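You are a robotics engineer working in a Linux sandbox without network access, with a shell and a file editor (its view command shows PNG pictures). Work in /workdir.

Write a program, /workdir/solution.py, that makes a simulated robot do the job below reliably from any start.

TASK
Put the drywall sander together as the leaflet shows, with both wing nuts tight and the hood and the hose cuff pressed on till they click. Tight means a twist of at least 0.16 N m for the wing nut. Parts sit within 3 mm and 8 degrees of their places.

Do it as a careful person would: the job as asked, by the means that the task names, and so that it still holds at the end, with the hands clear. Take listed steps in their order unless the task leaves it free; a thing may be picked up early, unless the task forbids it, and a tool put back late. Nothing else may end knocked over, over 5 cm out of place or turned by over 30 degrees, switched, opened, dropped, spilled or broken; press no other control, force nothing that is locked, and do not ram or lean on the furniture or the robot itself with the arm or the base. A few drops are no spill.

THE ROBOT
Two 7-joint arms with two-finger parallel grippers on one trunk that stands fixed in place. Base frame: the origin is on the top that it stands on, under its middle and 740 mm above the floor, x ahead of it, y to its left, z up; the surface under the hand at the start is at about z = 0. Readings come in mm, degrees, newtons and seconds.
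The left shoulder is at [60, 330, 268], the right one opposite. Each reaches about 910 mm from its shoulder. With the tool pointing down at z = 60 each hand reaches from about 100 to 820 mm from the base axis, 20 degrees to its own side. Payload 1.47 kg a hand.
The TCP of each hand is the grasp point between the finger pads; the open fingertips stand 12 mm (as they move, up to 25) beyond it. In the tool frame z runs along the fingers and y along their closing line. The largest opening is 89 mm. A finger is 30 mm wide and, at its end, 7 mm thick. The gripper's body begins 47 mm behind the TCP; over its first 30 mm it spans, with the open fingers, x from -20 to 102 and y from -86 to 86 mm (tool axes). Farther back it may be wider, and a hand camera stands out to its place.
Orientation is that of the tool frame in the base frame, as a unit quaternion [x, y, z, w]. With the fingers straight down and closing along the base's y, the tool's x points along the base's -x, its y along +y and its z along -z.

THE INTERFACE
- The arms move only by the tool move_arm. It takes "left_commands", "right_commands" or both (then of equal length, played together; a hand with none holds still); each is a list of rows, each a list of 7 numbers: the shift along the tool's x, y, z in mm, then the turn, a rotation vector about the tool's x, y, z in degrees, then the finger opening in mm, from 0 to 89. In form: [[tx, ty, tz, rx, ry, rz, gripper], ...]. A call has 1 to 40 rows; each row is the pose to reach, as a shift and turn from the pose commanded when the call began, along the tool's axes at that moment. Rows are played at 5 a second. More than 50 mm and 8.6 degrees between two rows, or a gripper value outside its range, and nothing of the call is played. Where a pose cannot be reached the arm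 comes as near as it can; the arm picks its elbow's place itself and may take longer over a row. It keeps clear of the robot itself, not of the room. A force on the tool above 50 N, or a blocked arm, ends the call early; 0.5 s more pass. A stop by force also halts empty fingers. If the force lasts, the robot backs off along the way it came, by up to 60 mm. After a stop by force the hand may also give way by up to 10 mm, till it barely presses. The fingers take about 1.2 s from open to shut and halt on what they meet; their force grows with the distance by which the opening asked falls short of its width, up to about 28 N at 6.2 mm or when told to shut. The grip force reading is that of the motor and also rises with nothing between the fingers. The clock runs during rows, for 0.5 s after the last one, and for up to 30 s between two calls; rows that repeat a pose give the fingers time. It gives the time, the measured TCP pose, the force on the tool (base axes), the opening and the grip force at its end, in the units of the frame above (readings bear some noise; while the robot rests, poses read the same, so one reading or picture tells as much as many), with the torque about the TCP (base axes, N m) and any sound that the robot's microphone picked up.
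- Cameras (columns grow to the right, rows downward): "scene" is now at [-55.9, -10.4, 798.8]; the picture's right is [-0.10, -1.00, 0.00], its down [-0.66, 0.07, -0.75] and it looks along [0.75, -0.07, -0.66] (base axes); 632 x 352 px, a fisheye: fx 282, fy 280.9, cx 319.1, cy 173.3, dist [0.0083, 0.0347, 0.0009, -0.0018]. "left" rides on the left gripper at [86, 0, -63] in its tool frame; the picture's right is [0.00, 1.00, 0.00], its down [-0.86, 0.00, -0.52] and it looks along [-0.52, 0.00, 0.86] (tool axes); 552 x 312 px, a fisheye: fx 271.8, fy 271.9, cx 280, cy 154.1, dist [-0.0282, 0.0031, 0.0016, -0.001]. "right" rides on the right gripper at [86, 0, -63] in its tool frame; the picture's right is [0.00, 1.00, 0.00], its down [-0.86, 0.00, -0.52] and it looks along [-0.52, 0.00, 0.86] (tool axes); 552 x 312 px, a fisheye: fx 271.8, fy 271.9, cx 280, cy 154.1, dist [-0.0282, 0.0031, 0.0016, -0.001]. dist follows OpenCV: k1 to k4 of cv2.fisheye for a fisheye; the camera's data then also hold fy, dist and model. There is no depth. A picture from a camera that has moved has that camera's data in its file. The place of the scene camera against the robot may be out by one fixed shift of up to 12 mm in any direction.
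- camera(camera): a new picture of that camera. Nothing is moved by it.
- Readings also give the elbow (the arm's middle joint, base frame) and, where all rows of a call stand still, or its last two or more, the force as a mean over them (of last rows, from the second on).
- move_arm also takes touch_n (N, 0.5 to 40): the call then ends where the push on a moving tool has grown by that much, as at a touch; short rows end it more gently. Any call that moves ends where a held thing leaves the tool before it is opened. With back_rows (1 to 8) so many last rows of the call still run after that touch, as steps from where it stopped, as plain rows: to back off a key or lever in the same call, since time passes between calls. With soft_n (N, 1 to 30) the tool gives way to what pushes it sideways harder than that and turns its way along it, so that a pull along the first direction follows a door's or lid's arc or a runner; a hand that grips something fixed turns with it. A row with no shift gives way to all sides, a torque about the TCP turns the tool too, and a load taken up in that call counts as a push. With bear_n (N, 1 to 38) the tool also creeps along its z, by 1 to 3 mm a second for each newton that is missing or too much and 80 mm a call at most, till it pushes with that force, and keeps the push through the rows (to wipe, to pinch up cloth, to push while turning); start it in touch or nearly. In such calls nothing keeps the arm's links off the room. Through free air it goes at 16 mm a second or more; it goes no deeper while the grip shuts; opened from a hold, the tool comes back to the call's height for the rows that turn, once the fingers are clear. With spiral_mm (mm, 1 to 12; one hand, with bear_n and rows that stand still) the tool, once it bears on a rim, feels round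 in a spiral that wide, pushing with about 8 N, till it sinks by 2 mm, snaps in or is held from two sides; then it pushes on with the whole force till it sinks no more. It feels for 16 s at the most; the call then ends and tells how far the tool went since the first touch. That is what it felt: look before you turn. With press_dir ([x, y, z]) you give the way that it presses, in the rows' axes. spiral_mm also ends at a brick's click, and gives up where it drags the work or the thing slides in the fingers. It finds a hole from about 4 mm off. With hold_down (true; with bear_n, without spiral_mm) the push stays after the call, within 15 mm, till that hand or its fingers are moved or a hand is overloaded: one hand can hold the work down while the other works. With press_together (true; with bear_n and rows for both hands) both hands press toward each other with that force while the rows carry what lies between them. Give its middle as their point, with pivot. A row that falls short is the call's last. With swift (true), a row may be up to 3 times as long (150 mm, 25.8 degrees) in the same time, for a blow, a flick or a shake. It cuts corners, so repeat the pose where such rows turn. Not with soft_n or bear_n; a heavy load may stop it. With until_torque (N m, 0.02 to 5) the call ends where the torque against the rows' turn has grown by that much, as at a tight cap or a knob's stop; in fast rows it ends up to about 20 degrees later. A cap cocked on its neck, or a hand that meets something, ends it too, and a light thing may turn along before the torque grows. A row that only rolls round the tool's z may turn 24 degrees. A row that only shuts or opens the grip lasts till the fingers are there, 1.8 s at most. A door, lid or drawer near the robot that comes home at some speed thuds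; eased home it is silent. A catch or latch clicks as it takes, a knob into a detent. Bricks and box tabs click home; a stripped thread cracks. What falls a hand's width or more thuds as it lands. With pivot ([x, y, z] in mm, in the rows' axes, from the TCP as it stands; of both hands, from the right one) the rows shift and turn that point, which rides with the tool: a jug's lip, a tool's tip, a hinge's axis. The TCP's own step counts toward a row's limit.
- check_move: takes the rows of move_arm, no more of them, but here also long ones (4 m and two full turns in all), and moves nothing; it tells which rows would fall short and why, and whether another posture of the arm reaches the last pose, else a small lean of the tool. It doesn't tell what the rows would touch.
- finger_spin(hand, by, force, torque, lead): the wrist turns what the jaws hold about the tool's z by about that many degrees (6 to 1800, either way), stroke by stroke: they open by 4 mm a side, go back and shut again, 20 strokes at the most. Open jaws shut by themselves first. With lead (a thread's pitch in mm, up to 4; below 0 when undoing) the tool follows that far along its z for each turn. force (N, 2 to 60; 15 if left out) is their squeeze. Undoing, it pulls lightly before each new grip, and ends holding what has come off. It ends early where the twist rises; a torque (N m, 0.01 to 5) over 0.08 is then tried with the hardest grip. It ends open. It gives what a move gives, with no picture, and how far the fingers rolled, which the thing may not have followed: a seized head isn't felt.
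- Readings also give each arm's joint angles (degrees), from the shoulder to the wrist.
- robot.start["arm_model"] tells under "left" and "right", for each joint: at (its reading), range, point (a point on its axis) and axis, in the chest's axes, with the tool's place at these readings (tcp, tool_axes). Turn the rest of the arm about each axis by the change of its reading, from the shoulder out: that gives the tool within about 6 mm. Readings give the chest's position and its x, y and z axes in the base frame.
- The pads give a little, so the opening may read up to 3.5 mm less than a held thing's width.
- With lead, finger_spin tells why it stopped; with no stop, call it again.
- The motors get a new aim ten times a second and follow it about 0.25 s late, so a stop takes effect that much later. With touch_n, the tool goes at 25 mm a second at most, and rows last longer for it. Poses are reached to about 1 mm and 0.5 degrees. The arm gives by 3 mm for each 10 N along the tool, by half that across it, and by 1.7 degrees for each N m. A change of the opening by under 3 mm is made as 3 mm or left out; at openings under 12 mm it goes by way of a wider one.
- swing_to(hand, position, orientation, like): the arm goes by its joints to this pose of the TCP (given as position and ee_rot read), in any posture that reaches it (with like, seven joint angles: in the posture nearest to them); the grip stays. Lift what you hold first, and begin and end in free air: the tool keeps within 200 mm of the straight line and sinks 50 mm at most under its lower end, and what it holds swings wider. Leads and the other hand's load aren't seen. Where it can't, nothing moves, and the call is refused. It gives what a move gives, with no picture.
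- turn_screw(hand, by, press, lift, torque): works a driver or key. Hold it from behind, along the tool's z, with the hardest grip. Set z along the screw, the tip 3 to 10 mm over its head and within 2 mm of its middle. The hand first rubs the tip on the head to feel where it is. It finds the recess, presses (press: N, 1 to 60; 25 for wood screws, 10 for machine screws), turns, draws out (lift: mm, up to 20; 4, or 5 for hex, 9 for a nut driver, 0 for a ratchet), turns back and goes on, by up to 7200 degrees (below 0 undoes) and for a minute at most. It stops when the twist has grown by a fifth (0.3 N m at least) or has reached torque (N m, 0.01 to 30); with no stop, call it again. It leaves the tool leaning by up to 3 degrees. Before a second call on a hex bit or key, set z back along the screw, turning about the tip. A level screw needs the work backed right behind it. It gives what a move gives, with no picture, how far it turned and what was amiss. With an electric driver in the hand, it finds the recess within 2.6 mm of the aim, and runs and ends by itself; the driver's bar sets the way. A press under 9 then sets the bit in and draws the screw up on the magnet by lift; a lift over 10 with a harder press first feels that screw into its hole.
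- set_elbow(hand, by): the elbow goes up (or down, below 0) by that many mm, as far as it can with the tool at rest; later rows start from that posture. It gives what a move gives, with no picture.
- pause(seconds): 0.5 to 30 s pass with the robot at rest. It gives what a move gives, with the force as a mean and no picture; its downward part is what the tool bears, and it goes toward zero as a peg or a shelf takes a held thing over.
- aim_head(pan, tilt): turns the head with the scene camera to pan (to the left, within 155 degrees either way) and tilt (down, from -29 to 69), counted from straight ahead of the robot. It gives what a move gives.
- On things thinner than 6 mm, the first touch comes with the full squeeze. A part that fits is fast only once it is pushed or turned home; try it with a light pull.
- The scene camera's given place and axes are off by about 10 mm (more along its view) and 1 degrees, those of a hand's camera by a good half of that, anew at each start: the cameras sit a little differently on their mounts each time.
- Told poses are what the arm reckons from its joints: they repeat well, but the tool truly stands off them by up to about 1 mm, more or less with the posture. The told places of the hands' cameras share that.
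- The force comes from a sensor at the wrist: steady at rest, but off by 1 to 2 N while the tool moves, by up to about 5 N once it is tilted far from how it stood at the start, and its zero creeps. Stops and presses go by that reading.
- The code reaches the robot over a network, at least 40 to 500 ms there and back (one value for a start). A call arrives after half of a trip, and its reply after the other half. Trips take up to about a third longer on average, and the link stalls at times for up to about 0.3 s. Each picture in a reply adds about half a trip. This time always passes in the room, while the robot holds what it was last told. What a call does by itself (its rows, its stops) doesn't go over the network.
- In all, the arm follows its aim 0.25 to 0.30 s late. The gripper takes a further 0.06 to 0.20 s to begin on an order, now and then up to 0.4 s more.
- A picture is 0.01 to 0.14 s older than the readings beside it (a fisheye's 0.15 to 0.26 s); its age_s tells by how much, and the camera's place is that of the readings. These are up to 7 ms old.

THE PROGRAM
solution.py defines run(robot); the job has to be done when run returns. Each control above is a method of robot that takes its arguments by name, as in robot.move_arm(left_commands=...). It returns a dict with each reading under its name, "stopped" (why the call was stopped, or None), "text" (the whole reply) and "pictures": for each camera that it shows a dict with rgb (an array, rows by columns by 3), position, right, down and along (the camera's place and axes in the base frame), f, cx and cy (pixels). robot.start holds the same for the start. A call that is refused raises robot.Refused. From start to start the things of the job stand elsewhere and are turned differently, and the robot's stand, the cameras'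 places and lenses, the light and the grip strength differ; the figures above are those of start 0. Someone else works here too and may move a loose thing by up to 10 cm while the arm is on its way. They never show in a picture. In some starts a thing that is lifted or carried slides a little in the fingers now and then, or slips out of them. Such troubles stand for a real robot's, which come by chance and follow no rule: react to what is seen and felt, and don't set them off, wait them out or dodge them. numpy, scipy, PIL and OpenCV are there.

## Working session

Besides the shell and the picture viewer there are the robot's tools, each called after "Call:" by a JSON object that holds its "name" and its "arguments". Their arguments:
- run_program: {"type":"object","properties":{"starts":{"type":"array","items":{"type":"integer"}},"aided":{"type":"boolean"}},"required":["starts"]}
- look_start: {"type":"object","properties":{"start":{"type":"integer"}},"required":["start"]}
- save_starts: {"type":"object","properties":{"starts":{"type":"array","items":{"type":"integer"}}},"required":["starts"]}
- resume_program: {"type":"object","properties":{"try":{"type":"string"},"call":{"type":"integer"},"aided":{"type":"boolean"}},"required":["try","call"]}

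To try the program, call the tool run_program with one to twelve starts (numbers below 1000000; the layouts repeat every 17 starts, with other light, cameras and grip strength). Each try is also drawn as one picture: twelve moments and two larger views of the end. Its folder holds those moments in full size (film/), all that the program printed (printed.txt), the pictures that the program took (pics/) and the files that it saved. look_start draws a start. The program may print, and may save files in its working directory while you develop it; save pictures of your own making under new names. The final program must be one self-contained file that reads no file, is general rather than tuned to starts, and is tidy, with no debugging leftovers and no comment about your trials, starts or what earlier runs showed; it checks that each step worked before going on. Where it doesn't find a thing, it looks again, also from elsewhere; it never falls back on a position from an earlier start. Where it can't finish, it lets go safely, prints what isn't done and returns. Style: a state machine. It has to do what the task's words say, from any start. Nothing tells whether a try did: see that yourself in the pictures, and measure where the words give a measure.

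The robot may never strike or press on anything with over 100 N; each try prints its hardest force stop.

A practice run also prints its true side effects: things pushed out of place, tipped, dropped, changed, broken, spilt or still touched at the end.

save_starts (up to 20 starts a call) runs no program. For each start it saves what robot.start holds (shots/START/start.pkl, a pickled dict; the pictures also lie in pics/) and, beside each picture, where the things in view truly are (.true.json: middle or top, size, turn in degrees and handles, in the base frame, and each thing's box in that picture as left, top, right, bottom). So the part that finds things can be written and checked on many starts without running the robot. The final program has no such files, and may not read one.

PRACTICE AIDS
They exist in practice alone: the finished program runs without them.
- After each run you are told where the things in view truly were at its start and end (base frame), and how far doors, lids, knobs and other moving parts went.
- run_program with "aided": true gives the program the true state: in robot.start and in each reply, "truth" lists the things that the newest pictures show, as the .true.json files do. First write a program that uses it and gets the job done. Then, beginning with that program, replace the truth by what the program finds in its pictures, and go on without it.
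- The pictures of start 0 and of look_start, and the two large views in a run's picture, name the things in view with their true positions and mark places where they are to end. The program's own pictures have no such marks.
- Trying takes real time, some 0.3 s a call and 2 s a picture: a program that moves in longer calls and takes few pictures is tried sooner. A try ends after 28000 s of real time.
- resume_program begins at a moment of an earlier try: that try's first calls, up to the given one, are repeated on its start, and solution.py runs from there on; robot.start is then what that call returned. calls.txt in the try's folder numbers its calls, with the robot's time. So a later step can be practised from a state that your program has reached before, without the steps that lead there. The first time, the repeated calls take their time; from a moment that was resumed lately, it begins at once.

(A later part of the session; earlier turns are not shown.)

```bash
cd /workdir; cat src/10_geometry.py src/20_parts.py
```

```text
"""Assembles the drywall sander as its leaflet shows.

Order of work: clamp bars, wing nuts, dust grid, hood, suction ring, hose cuff.
Parts are found by fitting their outlines to the hand cameras' pictures, stood
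upright where they lie on their side, and fitted by feel. Lengths are in mm,
angles in degrees, and a pose is a 4 x 4 matrix in the base frame.
"""
import contextlib
import itertools

import cv2
import numpy as np
from scipy.optimize import least_squares, minimize
from scipy.spatial.transform import Rotation

UP = np.array([0.0, 0.0, 1.0])


class Setback(Exception):
    """A step did not work out; the state machine looks again and retries."""


class Blocked(Setback):
    """An arm found no way to a pose."""


# ---------------------------------------------------------------- geometry

def pose(turn=None, at=(0, 0, 0)):
    out = np.eye(4)
    if turn is not None:
        out[:3, :3] = turn
    out[:3, 3] = at
    return out


def shift(x=0.0, y=0.0, z=0.0):
    return pose(None, (x, y, z))


def spin(x=0.0, y=0.0, z=0.0):
    return pose(Rotation.from_rotvec([x, y, z], degrees=True).as_matrix())


def inverse(T):
    return pose(T[:3, :3].T, -T[:3, :3].T @ T[:3, 3])


def apply(T, points):
    """Points given in a pose's frame (or in each of many), in the base frame."""
    points = np.asarray(points, float)
    if T.ndim == 2:
        return points @ T[:3, :3].T + T[:3, 3]
    return points @ np.swapaxes(T[..., :3, :3], -1, -2) + T[..., None, :3, 3]


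def turn_vector(T):
    return Rotation.from_matrix(T[..., :3, :3]).as_rotvec(degrees=True)


def gap(A, B):
    """Distance and angle between two poses."""
    step = inverse(A) @ B
    return np.linalg.norm(step[:3, 3]), np.linalg.norm(turn_vector(step))


def angle_between(a, b):
    cosine = np.dot(a, b) / np.linalg.norm(a) / np.linalg.norm(b)
    return np.degrees(np.arccos(np.clip(cosine, -1, 1)))


def heading(vector):
    return np.degrees(np.arctan2(vector[1], vector[0]))


def wrap(angle, period=360.0):
    return (angle + period / 2) % period - period / 2


def lean_of(axis):
    """The turn vector that takes the vertical to this axis."""
    across = np.cross(UP, axis)
    size = np.linalg.norm(across)
    return across / size * angle_between(UP, axis) if size > 1e-9 else np.zeros(3)


def about(point, turn):
    return shift(*point) @ turn @ shift(*-np.asarray(point, float))


FINGERS_DOWN = spin(y=180)


def tool_pose(at, yaw, pitch=0.0):
    """Fingers down, the camera looking towards yaw; a pitch below 0 lifts the camera."""
    return shift(*at) @ spin(z=yaw) @ spin(y=-pitch) @ FINGERS_DOWN


def tool_angles(T):
    """A tool's orientation as its lean off the vertical and the yaw that is left."""
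    lean = lean_of(-T[:3, 2])
    return lean, heading(-(spin(*-lean) @ T)[:3, 0])


def tool_line(A, B, extra_yaw=0.0, step=40.0, turn=8.0):
    """Evenly spaced tool poses from A (left out) to B."""
    (lean_a, yaw_a), (lean_b, yaw_b) = tool_angles(A), tool_angles(B)
    yaw = wrap(yaw_b - yaw_a) + extra_yaw
    sweep = np.hypot(yaw, np.linalg.norm(lean_b - lean_a))
    count = int(np.ceil(max(np.linalg.norm(B[:3, 3] - A[:3, 3]) / step, sweep / turn, 1)))
    while True:
        part = np.linspace(0, 1, count + 1)[:, None]
        turns = (Rotation.from_rotvec(lean_a + part * (lean_b - lean_a), degrees=True)
                 * Rotation.from_rotvec((yaw_a + part * yaw) * UP, degrees=True))
        if np.degrees((turns[:-1].inv() * turns[1:]).magnitude().max()) <= turn + 0.01:
            break
        count += 1
    line = np.tile(np.eye(4), (count + 1, 1, 1))
    line[:, :3, :3] = turns.as_matrix() @ FINGERS_DOWN[:3, :3]
    line[:, :3, 3] = A[:3, 3] + part * (B[:3, 3] - A[:3, 3])
    return list(line[1:])


def raised(T, height):
    return shift(z=max(height - T[2, 3], 0)) @ T


def polyline(start, corners):
    return [T for A, B in zip([start, *corners], corners) if not np.allclose(A, B) for T in tool_line(A, B)]


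class Solid:
    """A convex piece: its corners, and the box or upright cylinder round them, with its edges rounded off."""

    def __init__(self, corners, cylinder=False, rounding=0.0):
        self.corners = np.array(corners, float)
        low, high = self.corners.min(0), self.corners.max(0)
        self.middle, self.half = (low + high) / 2, (high - low) / 2
        self.cylinder, self.rounding = cylinder, rounding

    def distance(self, points):
        offset = np.abs(points - self.middle)
        if self.cylinder:
            radial = np.hypot(offset[..., 0], offset[..., 1]) - self.half[0]
            beyond = np.stack([radial, offset[..., 2] - self.half[2]], -1)
        else:
            beyond = offset - self.half + self.rounding
        return np.linalg.norm(np.maximum(beyond, 0), axis=-1) + np.minimum(beyond.max(-1), 0) - self.rounding


def box(x, y, z):
    return Solid(list(itertools.product(x, y, z)))


def rounded_box(x, y, z, radius):
    cores = np.array(list(itertools.product(*[(low + radius, high - radius) for low, high in (x, y, z)])))
    ways = np.array([way for way in itertools.product((-1, 0, 1), repeat=3) if any(way)])
    ways = radius * ways / np.linalg.norm(ways, axis=1, keepdims=True)
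    return Solid((cores[:, None] + ways).reshape(-1, 3), rounding=radius)


def drum(profile, x=0.0):
    """A round piece from (height, radius) pairs."""
    angles = np.linspace(0, 2 * np.pi, 24, endpoint=False)
    return Solid([(x + r * np.cos(a), r * np.sin(a), z) for z, r in profile for a in angles], cylinder=True)


def both(size):
    return (-size, size)


# ---------------------------------------------------------------- the parts

PLATE_TOP = 14.0
STUD_X, STUD_TOP, PORT_X = 120.0, 34.0, 60.0
PLATE_HOLES = np.array([(x, y, PLATE_TOP) for x in range(-60, 61, 30) for y in both(12)], float)
HALF_TURN, FULL_TURN = range(0, 180, 10), range(0, 360, 12)
BOARD_HALF, BOARD_FLOOR, BOARD_RIM, RIM_WIDTH = (125.0, 120.0), 6.0, 12.0, 5.0


class Shape:
    """A rigid thing as convex solids; upright, its origin lies in the middle of its foot."""

    def __init__(self, name, solids, mask=None, rests=()):
        self.name, self.solids, self.mask, self.rests = name, solids, mask, rests
        self.corners = np.vstack([solid.corners for solid in solids])
        self.middle = (self.corners.min(0) + self.corners.max(0)) / 2
        self.half = self.corners.max(0) - self.middle
        self.radius = np.linalg.norm(self.corners - self.middle, axis=1).max()
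        spread = [solid.middle + solid.half * np.array(cell) * ((0.8, 0.8, 1) if solid.cylinder else 1)
                  for solid in solids for cell in itertools.product((-1, 0, 1), repeat=3)]
        self.balls = np.c_[np.array(spread), np.ones(len(spread))]

    def distance(self, points):
        return np.min([solid.distance(points) for solid in self.solids], 0)

    def resting(self, turn, at, ground):
        """The pose in which the shape, turned so, lies on the ground with its middle over a point."""
        middle = apply(turn, self.middle)
        return shift(at[0] - middle[0], at[1] - middle[1], ground - apply(turn, self.corners)[:, 2].min()) @ turn


def wing(side):
    outline = ((6, 2.5), (16.5, 8.5), (19, 16), (17, 21), (11.5, 21), (6, 12))
    return Solid([(x, side * y, z) for x in both(1.5) for y, z in outline])


PLATE = Shape("plate", [box(both(140), both(45), (0, PLATE_TOP)),
                        box(both(82), both(28), (PLATE_TOP, 22))]
              + [drum(((PLATE_TOP, 3), (STUD_TOP, 3)), x=x) for x in both(STUD_X)],
              "untanned", [(spin(), HALF_TURN)])
BAR = Shape("clamp bar", [box(both(13), both(43), (0, 10))], "hood",
            [(spin(), HALF_TURN), (spin(y=90), HALF_TURN)])
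NUT = Shape("wing nut", [drum(((0, 7.5), (12, 7))), wing(1), wing(-1)], "grey",
            [(spin(), HALF_TURN)] + [(spin(y=90) @ spin(z=roll), FULL_TURN) for roll in (-19, 0, 19)])
GRID = Shape("dust grid", [box(both(77), both(23), (0, 6)), box(both(24), both(4), (6, 21))], "slats",
             [(spin(), HALF_TURN)])
HOOD = Shape("hood", [box(both(84.7), both(30.8), (0, 27)), drum(((27, 16), (74, 15.5)), x=PORT_X),
                      box((-80, -64), both(10), (27, 61)), box((10, 26), both(10), (27, 61)),
                      rounded_box((-82, 28), both(14), (60, 80), 6)], "hood",
             [(spin(x=roll), FULL_TURN) for roll in (0, 108, -108)])
RING = Shape("suction ring", [drum(((0, 21.5), (18, 21.5)))], "red",
             [(spin(), [0]), (spin(y=90), HALF_TURN)])
CUFF = Shape("hose cuff", [drum(((0, 20), (27.5, 20))), drum(((27.5, 18), (60, 17.8)))], "black",
             [(spin(), [0]), (spin(y=180), [0]), (spin(y=94), FULL_TURN)])
PARTS = (HOOD, CUFF, BAR, BAR, RING, GRID, NUT, NUT)
BOARD = Shape("board", [box(both(BOARD_HALF[0]), both(BOARD_HALF[1]), (0, BOARD_FLOOR))])
RIM = Shape("rim", [box((x, x - np.sign(x) * RIM_WIDTH), both(BOARD_HALF[1]), (0, BOARD_RIM)) for x in both(BOARD_HALF[0])]
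            + [box(both(BOARD_HALF[0]), (y, y - np.sign(y) * RIM_WIDTH), (0, BOARD_RIM)) for y in both(BOARD_HALF[1])])
LEAFLET_LEAN = 27.0
LEAFLET = Shape("leaflet", [box((0, 140), both(212), (-70, 300))])
ARM_BASE = Shape("arm base", [drum(((0, 64), (14, 64))), drum(((0, 48), (200, 48)))])
COLUMN = Shape("column", [drum(((0, 60), (150, 60))), drum(((150, 45), (900, 45)), x=-15)])


class Thing:
    """A shape at a place (None while it is unknown); a fitted part has its seat in the plate's frame too."""

    def __init__(self, shape, place=None):
        self.shape, self.place, self.seat = shape, place, None

    @property
    def middle(self):
        return apply(self.place, self.shape.middle)

    def distance(self, balls):
        """Least distance of each set of balls from this thing, up to 40."""
        centres, radii = apply(inverse(self.place), balls[..., :3].reshape(-1, 3)), balls[..., 3].ravel()
        near = (np.abs(centres - self.shape.middle) - self.shape.half).max(1) - radii < 40
        distance = np.full(len(radii), 40.0)
        distance[near] = self.shape.distance(centres[near]) - radii[near]
        return distance.reshape(balls.shape[:-1]).min(-1)


class Room:
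    """What stands on the table, for keeping clear of it."""

    def __init__(self, shoulders):
        self.things = [Thing(COLUMN, shift())] + [Thing(ARM_BASE, shift(*at[:2])) for at in shoulders]
        self.things += [Thing(shape) for shape in (PLATE, *PARTS)]

    def all(self, shape):
        return [thing for thing in self.things if thing.shape is shape]

    def loose(self):
        return [thing for thing in self.things if thing.shape in PARTS and thing.seat is None]

    def fitted(self):
        return [thing for thing in self.things if thing.seat is not None]

    def move_plate(self, place):
        self.all(PLATE)[0].place = place
        for part in self.fitted():
            part.place = place @ part.seat

    def grounded(self, shape, place):
        """A pose set down on the table or board, if it is that near to it."""
        corners = apply(place, shape.corners)
        height = (corners[:, 2] - self.ground(corners)).min()
        return shift(z=-height) @ place if -4 < height < 2 else place

    def ground(self, points):
        """Height of the table or board under points."""
        points = np.asarray(points, float)
        height = np.zeros(points.shape[:-1])
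        for board in self.all(BOARD):
            inside = np.all(np.abs(apply(inverse(board.place), points)[..., :2]) < BOARD_HALF, -1)
            height = np.where(inside, BOARD_FLOOR, height)
        return height

    def headroom(self, balls):
        """Least height of each set of balls (sets x balls x 4) over the table and the boards."""
        return (balls[..., 2] - balls[..., 3] - self.ground(balls[..., :3])).min(-1)

    def elbowroom(self, balls, without=()):
        """Least distance of each set of balls from the things, up to 40."""
        least = np.full(len(balls), 40.0)
        for thing in self.things:
            if thing.place is not None and thing.shape is not BOARD and thing not in without:
                least = np.minimum(least, thing.distance(balls))
        return least

    def clearance(self, balls, without=()):
        return np.minimum(self.headroom(balls), self.elbowroom(balls, without))
```

```bash
cd /workdir; cat src/30_arms.py
```

```text
# ---------------------------------------------------------------- the arms

PAD_HALF_WIDTH = 15.0
WIDE_OPEN = 89.0
HOVER = 45.0
TRAVEL_HEIGHT = 160.0
PARKED = np.array([-65.0, -10, 0, 115, 0, 75, 0])
CAMERA_ON_TOOL = pose(np.array([[0, 1, 0], [-0.857, 0, -0.515], [-0.515, 0, 0.857]]).T, (86, 0, -63))


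def tip_length(opening):
    """How far the fingertips stand beyond the TCP; their links swing on an arc."""
    return np.sqrt(55.0 ** 2 - (35.5 - (WIDE_OPEN - opening) / 2) ** 2) - 30.0


def finger_solids(opening):
    tip, inner = tip_length(opening), opening / 2
    solids = []
    for side in (-1, 1):
        solids.append(box(both(PAD_HALF_WIDTH), side * np.array([inner, inner + 7]), (tip - 38, tip)))
        solids.append(box(both(10), side * np.array([inner + 7, inner + 14]), (tip - 55, tip - 11)))
        solids.append(box(both(13), side * np.array([inner + 2, inner + 24]), (tip - 70, tip - 38)))
    return solids


def finger_balls(opening):
    """The fingers as balls (x, y, z, radius) in the tool frame."""
    tip, inner = tip_length(opening), opening / 2
    balls = []
    for side in (-1, 1):
        pad = itertools.product(np.linspace(-14, 14, 8), (1, 6), (1, 5, 10, 18, 27, 36))
        balls += [(x, side * (inner + y), tip - z, 1) for x, y, z in pad]
        back = itertools.product((-6, 0, 6), (15, 24, 33, 42))
        balls += [(x, side * (inner + 10), tip - z, 4.5) for x, z in back]
        balls += [(0, side * (inner + y), tip - z, 14) for y, z in ((10, 48), (22, 58))]
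        balls += [(0, side * (56 + inner / 3), -z, 14) for z in (48, 66)]
    return np.array(balls, float)


def finger_ends(opening):
    """The corners of the fingertips, as balls of no size."""
    across = [side * (opening / 2 + out) for side in both(1) for out in (0, 7)]
    return np.array(list(itertools.product(both(PAD_HALF_WIDTH), across, [tip_length(opening)], [0])))


HAND_BALLS = np.array(
    [(0, y, -z, r) for y in (-32, 0, 32) for z, r in ((68, 24), (92, 28))]
    + [(0, y, -z, 35) for y in both(15) for z in (115, 140)]
    + [(0, 0, -z, 41) for z in (170, 200, 230, 255)]
    + [(86, y, -z, 19) for y in both(8) for z in (66, 80)]
    + [(62, 0, -92, 12), (42, 0, -104, 12)]
    + [(-38, y, -z, 22) for y in both(12) for z in (96, 112)], float)


POSTURE_SEEDS = ([(swivel, 0, 60) for swivel in (0, 40, -40, 80, -80)] + [(0, twist, 60) for twist in both(80)]
                 + [(0, twist, -40) for twist in both(60)])


class Chain:
    """Kinematics of one arm, for many postures at once."""

    def __init__(self, model, chest):
        self.rest = np.array(model["at"], float)
        self.low, self.high = np.array(model["range"], float).T
        self.points = apply(chest, model["point"])
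        axes = np.array(model["axis"]) @ chest[:3, :3].T
        self.axes = axes / np.linalg.norm(axes, axis=1, keepdims=True)
        self.cross = np.array([np.cross(np.eye(3), axis) for axis in self.axes])
        turn = Rotation.from_matrix(np.array(model["tool_axes"]).T).as_matrix()
        self.tool = chest @ pose(turn, model["tcp"])
        self.shoulder = self.points[0]

    def forward(self, joints):
        """Tool poses, and a point on each joint's axis with its direction."""
        angles = np.radians(joints - self.rest)[..., None, None]
        turns = np.eye(3) + np.sin(angles) * self.cross + (1 - np.cos(angles)) * (self.cross @ self.cross)
        steps = np.tile(np.eye(4), (len(joints), 7, 1, 1))
        steps[..., :3, :3] = turns
        steps[..., :3, 3] = self.points - (turns @ self.points[..., None])[..., 0]
        for i in range(1, 7):
            steps[:, i] = steps[:, i - 1] @ steps[:, i]
        points = (steps[..., :3, :3] @ self.points[..., None])[..., 0] + steps[..., :3, 3]
        axes = (steps[..., :3, :3] @ self.axes[..., None])[..., 0]
        return steps[:, 6] @ self.tool, points, axes

    def jacobian(self, tool, points, axes):
        lever = (tool[:, None, :3, 3] - points) / 1000
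        return np.concatenate([np.cross(axes, lever), axes], -1).transpose(0, 2, 1)

    def step(self, joints, goals, damping=1e-6):
        """The least change of the joints towards the goals, as the arm itself makes it."""
        tool, points, axes = self.forward(joints)
        turn = Rotation.from_matrix(goals[..., :3, :3] @ tool[:, :3, :3].transpose(0, 2, 1))
        error = np.hstack([(goals[..., :3, 3] - tool[:, :3, 3]) / 1000, turn.as_rotvec()])
        J = self.jacobian(tool, points, axes)
        weights = np.linalg.solve(J @ J.transpose(0, 2, 1) + damping * np.eye(6), error[..., None])
        change = np.degrees(J.transpose(0, 2, 1) @ weights)[..., 0]
        change *= 25 / np.maximum(np.abs(change).max(1, keepdims=True), 25)
        return joints + change, np.linalg.norm(error, axis=1)

    def follow(self, joints, path):
        """Postures along a tool path (steps x starts x 7), NaN from where it is lost."""
        postures, lost = [], np.zeros(len(joints), bool)
        for goal in path:
            before = joints
            for _ in range(4):
                joints, error = self.step(joints, goal)
            lost |= (error > 1e-3) | (np.abs(joints - before).max(1) > 24)
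            postures.append(np.where(lost[:, None], np.nan, joints))
        return np.array(postures)

    def solve(self, goals):
        """Several postures for each tool pose (goals x tries x 7), NaN where none was found."""
        signs = np.sign(self.forward(np.array([[0, 0, 0, 180.0, 0, 0, 0]]))[2][0, :, 2])
        seeds = []
        for goal in goals:
            bearing = heading(goal[:3, 3] - 240 * goal[:3, 2] - self.shoulder)
            seeds += [[signs[0] * (bearing - swivel), -10, signs[2] * swivel, 130, twist, wrist, 0]
                      for swivel, twist, wrist in POSTURE_SEEDS]
        joints = np.array(seeds, float)
        goals = np.repeat(goals, len(joints) // len(goals), 0)
        left = self.forward(joints)[0][:, :3, :3].transpose(0, 2, 1) @ goals[:, :3, :3]
        roll = np.arctan2(left[:, 1, 0] - left[:, 0, 1], left[:, 0, 0] + left[:, 1, 1])
        joints[:, 6] = np.degrees(roll) * np.sign(self.axes[6] @ self.tool[:3, 2])
        for damping in np.geomspace(1e-2, 1e-5, 24):
            joints, error = self.step(joints, goals, damping)
            joints[:, 6] = wrap(joints[:, 6])
            joints[:, :6] = np.clip(joints[:, :6], self.low[:6] + 9, self.high[:6] - 9)
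        joints[error > 1e-3] = np.nan
        return joints.reshape(-1, len(POSTURE_SEEDS), 7)

    def balls(self, points, axes):
        """Upper arm and forearm as balls (postures x balls x 4)."""
        shoulder, top, elbow, wrist = points[:, 1], points[:, 2], points[:, 3], points[:, 4]
        bend = wrist + axes[:, 4] * np.sum((elbow - wrist) * axes[:, 4], -1, keepdims=True)
        beside = -np.sign(self.shoulder[1]) * axes
        balls = [(shoulder + t * (top - shoulder) + out * beside[:, 1], r)
                 for t, out, r in ((0, 20, 80), (0.3, 25, 72), (0.6, 0, 55), (0.85, 0, 55))]
        balls += [(elbow + out * beside[:, 3], 58) for out in both(35)]
        balls += [(bend + t * (wrist - bend) + out * beside[:, 3], r)
                  for t, out, r in ((0.15, -25, 64), (0.35, 0, 50), (0.55, 0, 48))]
        balls += [(bend + t * (wrist - bend) + out * beside[:, 5], r)
                  for t, out, r in ((0.76, -25, 54), (1, -35, 50), (1, 30, 50))]
        return np.stack([np.c_[centre, np.full(len(centre), r)] for centre, r in balls], 1)


def ball_gap(a, b):
    """Least distance between two sets of balls, for each posture."""
    apart = np.linalg.norm(a[:, :, None, :3] - b[:, None, :, :3], axis=-1)
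    return (apart - a[:, :, None, 3] - b[:, None, :, 3]).min((1, 2))


def placed_balls(poses, balls):
    centres = apply(np.asarray(poses), balls[:, :3])
    return np.concatenate([centres, np.broadcast_to(balls[:, 3:], centres.shape[:-1] + (1,))], -1)


class Arm:
    """One arm: its readings, its moves, and the planning of its ways."""

    def __init__(self, cell, name):
        self.cell, self.name = cell, name
        start = cell.reading
        chest = pose(np.array(start["chest axes"]).T, start["chest position"])
        self.chain = Chain(start["arm_model"][name], chest)
        self.commanded = self.tool
        self.opening = WIDE_OPEN if self.width > WIDE_OPEN - 2 else self.width
        self.mount = np.eye(4)
        self.calibrated = False
        self.load = None
        self.side = np.sign(self.chain.shoulder[1])

    def read(self, key):
        return np.array(self.cell.reading[f"{self.name}_{key}"], float)

    @property
    def tool(self):
        return pose(Rotation.from_quat(self.read("ee_rot")).as_matrix(), self.read("position"))

    @property
    def width(self):
        return float(self.read("grip_width"))

    @property
    def joints(self):
        return self.read("joint angles")

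    @property
    def other(self):
        return next(arm for arm in self.cell.arms if arm is not self)

    def rows(self, path):
        """Tool poses as rows, their turn vectors running on past a half turn."""
        back, rows, turn = inverse(self.commanded), [], np.zeros(3)
        for step in (back @ goal for goal in path):
            short = turn_vector(step)
            long = short - 360 * short / max(np.linalg.norm(short), 1e-9)
            turn = min(short, long, key=lambda way: np.linalg.norm(way - turn))
            rows.append([*map(float, step[:3, 3]), *map(float, turn), float(self.opening)])
        return rows

    def play(self, path, **options):
        """Plays tool poses as rows, in as few calls as will do; tells why it stopped, if it did."""
        path = list(path)
        while path:
            rows = list(itertools.takewhile(lambda row: np.linalg.norm(row[3:6]) < 200, self.rows(path[:40])))
            reply = self.cell.call("move_arm", **{f"{self.name}_commands": rows}, **options)
            goal, path = path[len(rows) - 1], path[len(rows):]
            distance, angle = gap(goal, self.tool)
            if reply["stopped"] or distance > 2.5 or angle > 1.5 or "bear_n" in options:
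                self.commanded = self.tool
            else:
                drift = inverse(goal) @ self.tool
                self.commanded = goal @ shift(*0.3 * drift[:3, 3]) @ spin(*0.3 * turn_vector(drift))
            if reply["stopped"]:
                return reply["stopped"]
        return None

    def move(self, goal, step=40.0, rest=0, **options):
        return self.play(tool_line(self.commanded, goal, step=step) + [goal] * rest, **options)

    def grip(self, opening):
        opening = float(np.clip(opening, 0, WIDE_OPEN))
        if opening != self.opening:
            self.opening = opening
            self.play([self.commanded])
        return self.width

    def picture(self):
        return Picture(self.cell.call("camera", camera=self.name)["pictures"][self.name], self)

    def body(self, joints):
        """The whole arm as balls."""
        tool, points, axes = self.chain.forward(joints[None])
        fingers = np.array([(0, y, -10, 36) for y in both(28)], float)
        hand = placed_balls(tool, np.vstack([HAND_BALLS, fingers]))
        return np.concatenate([self.chain.balls(points, axes), hand], 1)

    def ease(self, postures, shared=True, agile=True):
        """How much room each posture has, to limits, to the robot and to the room; above 0 will do.

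        shared: the other arm counts where it stands, not where it parks.
        """
        shape = postures.shape[:-1]
        postures = postures.reshape(-1, 7)
        ease = np.full(len(postures), -1e3)
        found = ~np.isnan(postures[:, 0])
        if found.any():
            joints = postures[found]
            tool, points, axes = self.chain.forward(joints)
            links, hand = self.chain.balls(points, axes), placed_balls(tool, HAND_BALLS)
            outer = np.concatenate([links[:, -3:], hand], 1)
            margins = [np.minimum(joints - self.chain.low, self.chain.high - joints).min(1) - 4,
                       ball_gap(outer, links[:, :4]) - 5,
                       self.cell.room.clearance(links[:, 2:]) - 12]
            if agile:
                agility = np.linalg.svd(self.chain.jacobian(tool, points, axes), compute_uv=False)[:, -1]
                margins.append((agility - 0.035) * 500)
            neighbour = self.other.body(self.other.joints if shared else PARKED)
            margins.append(ball_gap(np.concatenate([links, hand], 1), neighbour) - 15)
            ease[found] = np.min(margins, 0)
        return ease.reshape(shape)

    def comfort(self, postures, shared=True):
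        """Above 0 for a posture that will do: 1 where it is roomy and plain, less where cramped or twisted."""
        ease = self.ease(postures, shared)
        twist = np.nan_to_num(np.abs(postures[..., [2, 4]]).sum(-1))
        return np.clip(ease / 25, 0, 1) / (1 + (twist / 150) ** 2)

    def reaches(self, goals, shared=False):
        """The comfort of the best posture for each tool pose."""
        return self.comfort(self.chain.solve(np.array(goals)), shared).max(1) if len(goals) else np.zeros(0)

    def room_for_hand(self, tools, opening=None):
        """Clearance of the hand and what it holds at each of these poses."""
        balls = [HAND_BALLS, finger_balls(self.opening if opening is None else opening)[::3]]
        if self.load:
            balls.append(placed_balls(self.load.in_hand, self.load.part.shape.balls))
        return self.cell.room.clearance(placed_balls(tools, np.vstack(balls)))

    def upright(self, T, scatter=0.0):
        """A fingers-down pose near T, at a handy distance from the shoulder."""
        x, y, yaw = scatter * self.cell.dice.normal(size=3)
        out = np.array([max(T[0, 3] + x, 280), T[1, 3] + y]) - self.chain.shoulder[:2]
        at = self.chain.shoulder[:2] + out * np.clip(np.linalg.norm(out), 300, 600) / np.linalg.norm(out)
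        return tool_pose((*at, max(T[2, 3], TRAVEL_HEIGHT)), tool_angles(T)[1] + yaw)

    def routes(self, goal):
        """Tool paths to the goal: plain ones first, then detours by way of upright poses."""
        start = self.commanded
        ways = [(height, None) for height in (0, TRAVEL_HEIGHT)] + [(TRAVEL_HEIGHT, 0), (260, None), (260, 0)]
        for height, scatter in ways + [(TRAVEL_HEIGHT, 40), (260, 40)] * 2:
            out, back = [start, raised(start, height)], [raised(goal, height), goal]
            if scatter is not None:
                out.append(self.upright(out[-1], scatter))
                back.insert(0, self.upright(back[0], scatter))
            yaw = wrap(tool_angles(back[0])[1] - tool_angles(out[-1])[1])
            for winding in (0, -360 * np.sign(yaw)):
                yield polyline(start, out[1:]) + tool_line(out[-1], back[0], winding) + polyline(back[0], back[1:])

    def postures(self, goal, then=(), shared=True):
        """Plainly reached postures at a pose from which the poses `then` can follow, the best first."""
        postures = self.chain.solve(goal[None])[0]
        postures = postures[self.ease(postures, shared) > 0]
        if not len(postures):
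            return postures, np.zeros(0)
        above = raised(goal, TRAVEL_HEIGHT)
        way_out = self.chain.follow(postures, [goal] + polyline(goal, [above, self.upright(above)]))
        way_out[..., 6] = np.clip(way_out[..., 6], -160, 160)
        plain = (self.ease(way_out, shared).min(0) > 0) & (np.abs(way_out[-1, :, 4]) < 75) & (way_out[-1, :, 5] > 0)
        comfort = plain * self.comfort(self.chain.follow(postures, [goal] + polyline(goal, then)), shared).min(0)
        best = [i for i in np.argsort(-comfort) if comfort[i] > 0]
        return postures[best], comfort[best]

    def can_descend(self, goal):
        return self.postures(shift(z=HOVER) @ goal, [goal], shared=False)[1].max(initial=0) > 0.08

    def travel(self, goal, then=(), rest=0):
        """Goes to a pose in free air, in a posture from which the poses `then` can follow."""
        onward = polyline(goal, then)
        ends, comfort = self.postures(goal, then)
        if not len(ends):
            raise Blocked(f"the {self.name} arm has no posture for that pose")
        for _ in range(3):
            slack = min(0.0, self.ease(self.joints[None])[0] - 3)
            for path in filter(self.is_clear, self.routes(goal)):
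                if self.runs_well(path, onward, 0.5 * comfort[0], slack):
                    return self.finish(path, rest)
                index, hops = self.junction(path, ends[comfort > 0.6 * comfort[0]], slack)
                if hops and self.allows(path[:index + 1]):
                    self.finish(path[:index + 1])
                    self.swivel(hops)
                    if self.runs_well(path[index:], onward, 0.25 * comfort[0], slack):
                        return self.finish(path[index:], rest)
                    break
            else:
                break
        raise Blocked(f"no clear way for the {self.name} arm")

    def is_clear(self, path):
        """Whether hand and load have room along a path: as much as at its ends, and more between them."""
        tools = np.array([self.commanded, *path])
        room = self.room_for_hand(tools)
        away = np.linalg.norm(tools[:, None, :3, 3] - tools[[0, -1], :3, 3], axis=-1)
        return np.all(room > np.minimum((np.minimum(room[[0, -1]], 20) - 3 + 0.2 * away).min(1), 30))

    def runs_well(self, path, onward, comfort, slack):
        along = self.chain.follow(self.joints[None], path + onward)[:, 0]
        return (self.comfort(along[len(path) - 1:]).min() > comfort and self.ease(along).min() > slack
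                and self.allows(path + onward))

    def junction(self, path, ends, slack):
        """Where on a path the elbow can swing over into a posture that arrives well, and the postures between."""
        out = self.chain.follow(self.joints[None], path)
        back = self.chain.follow(ends, path[::-1])[::-1]
        usable = ((np.minimum.accumulate(self.ease(out)) > slack) & (self.room_for_hand(np.array(path)) > 30)[:, None]
                  & (np.minimum.accumulate(self.ease(back)[::-1])[::-1] > 0))
        change = np.where(usable, np.abs(out - back).max(-1), np.inf)
        index, end = np.unravel_index(change.argmin(), change.shape)
        if not 5 < change[index, end] < 150:
            return 0, []
        between = np.linspace(out[index, 0], back[index, end], 3 * int(change[index, end] / 30 + 1) + 1)
        for _ in range(6):
            between, error = self.chain.step(between, path[index])
        smooth = error.max() < 1e-3 and np.abs(np.diff(between, axis=0)).max() < 20
        return index, list(between[3::3]) if smooth and self.ease(between, agile=False).min() > slack else []

    def swivel(self, postures):
        """Swings the arm through postures that leave the tool where it is."""
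        tool = self.commanded
        for joints in postures:
            try:
                reply = self.cell.call(
                    "swing_to", hand=self.name, position=tool[:3, 3].tolist(), like=joints.tolist(),
                    orientation=Rotation.from_matrix(tool[:3, :3]).as_quat().tolist())
            except self.cell.robot.Refused:
                return
            self.commanded = self.tool
            if reply["stopped"]:
                raise Setback(f"the {self.name} arm was stopped: {reply['stopped']}")

    def finish(self, path, rest=0):
        stopped = self.play(path + path[-1:] * rest)
        if stopped or gap(self.tool, path[-1])[0] > 6:
            raise Setback(f"the {self.name} arm did not arrive: {stopped or 'it fell short'}")

    def allows(self, path):
        """Asks the robot whether the arm can follow this path from where it stands."""
        picks = np.unique(np.linspace(0, len(path) - 1, 40).round().astype(int))
        reply = self.cell.robot.check_move(**{f"{self.name}_commands": self.rows([path[i] for i in picks])})
        return "fall short" not in reply["text"]

    def travel_to_any(self, goals, rest=0):
        """Goes to the first of these poses that can be reached."""
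        goals = [T for T, room in zip(goals, self.room_for_hand(np.array(goals))) if room > 15]
        tries = 0
        for batch in range(0, len(goals), 8):
            for goal, comfort in zip(goals[batch:], self.reaches(goals[batch:batch + 8], shared=True)):
                if comfort > 0.2 and tries < 5:
                    tries += 1
                    with contextlib.suppress(Blocked):
                        return self.travel(goal, rest=rest)
        raise Blocked(f"the {self.name} arm reaches none of the poses asked")

    def park(self):
        """Turns the arm away to its own side."""
        postures = np.array([np.r_[PARKED[:6], np.clip(self.joints[6], -limit, limit)] for limit in (150, 90, 0)])
        goals = self.chain.forward(postures)[0]
        if gap(self.tool, goals[0])[0] > 40:
            self.travel_to_any(list(goals))


class Cell:
    """The robot, its last readings, and what is known of the room."""

    def __init__(self, robot):
        self.robot, self.reading = robot, dict(robot.start)
        self.dice = np.random.default_rng(0)
        self.arms = [Arm(self, "left"), Arm(self, "right")]
        self.room = Room([arm.chain.shoulder for arm in self.arms])
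        self.sounds = []

    def call(self, name, **arguments):
        reply = getattr(self.robot, name)(**arguments)
        self.reading.update(reply)
        self.sounds += [line for line in reply["text"].splitlines() if line.startswith("heard")]
        return reply
```

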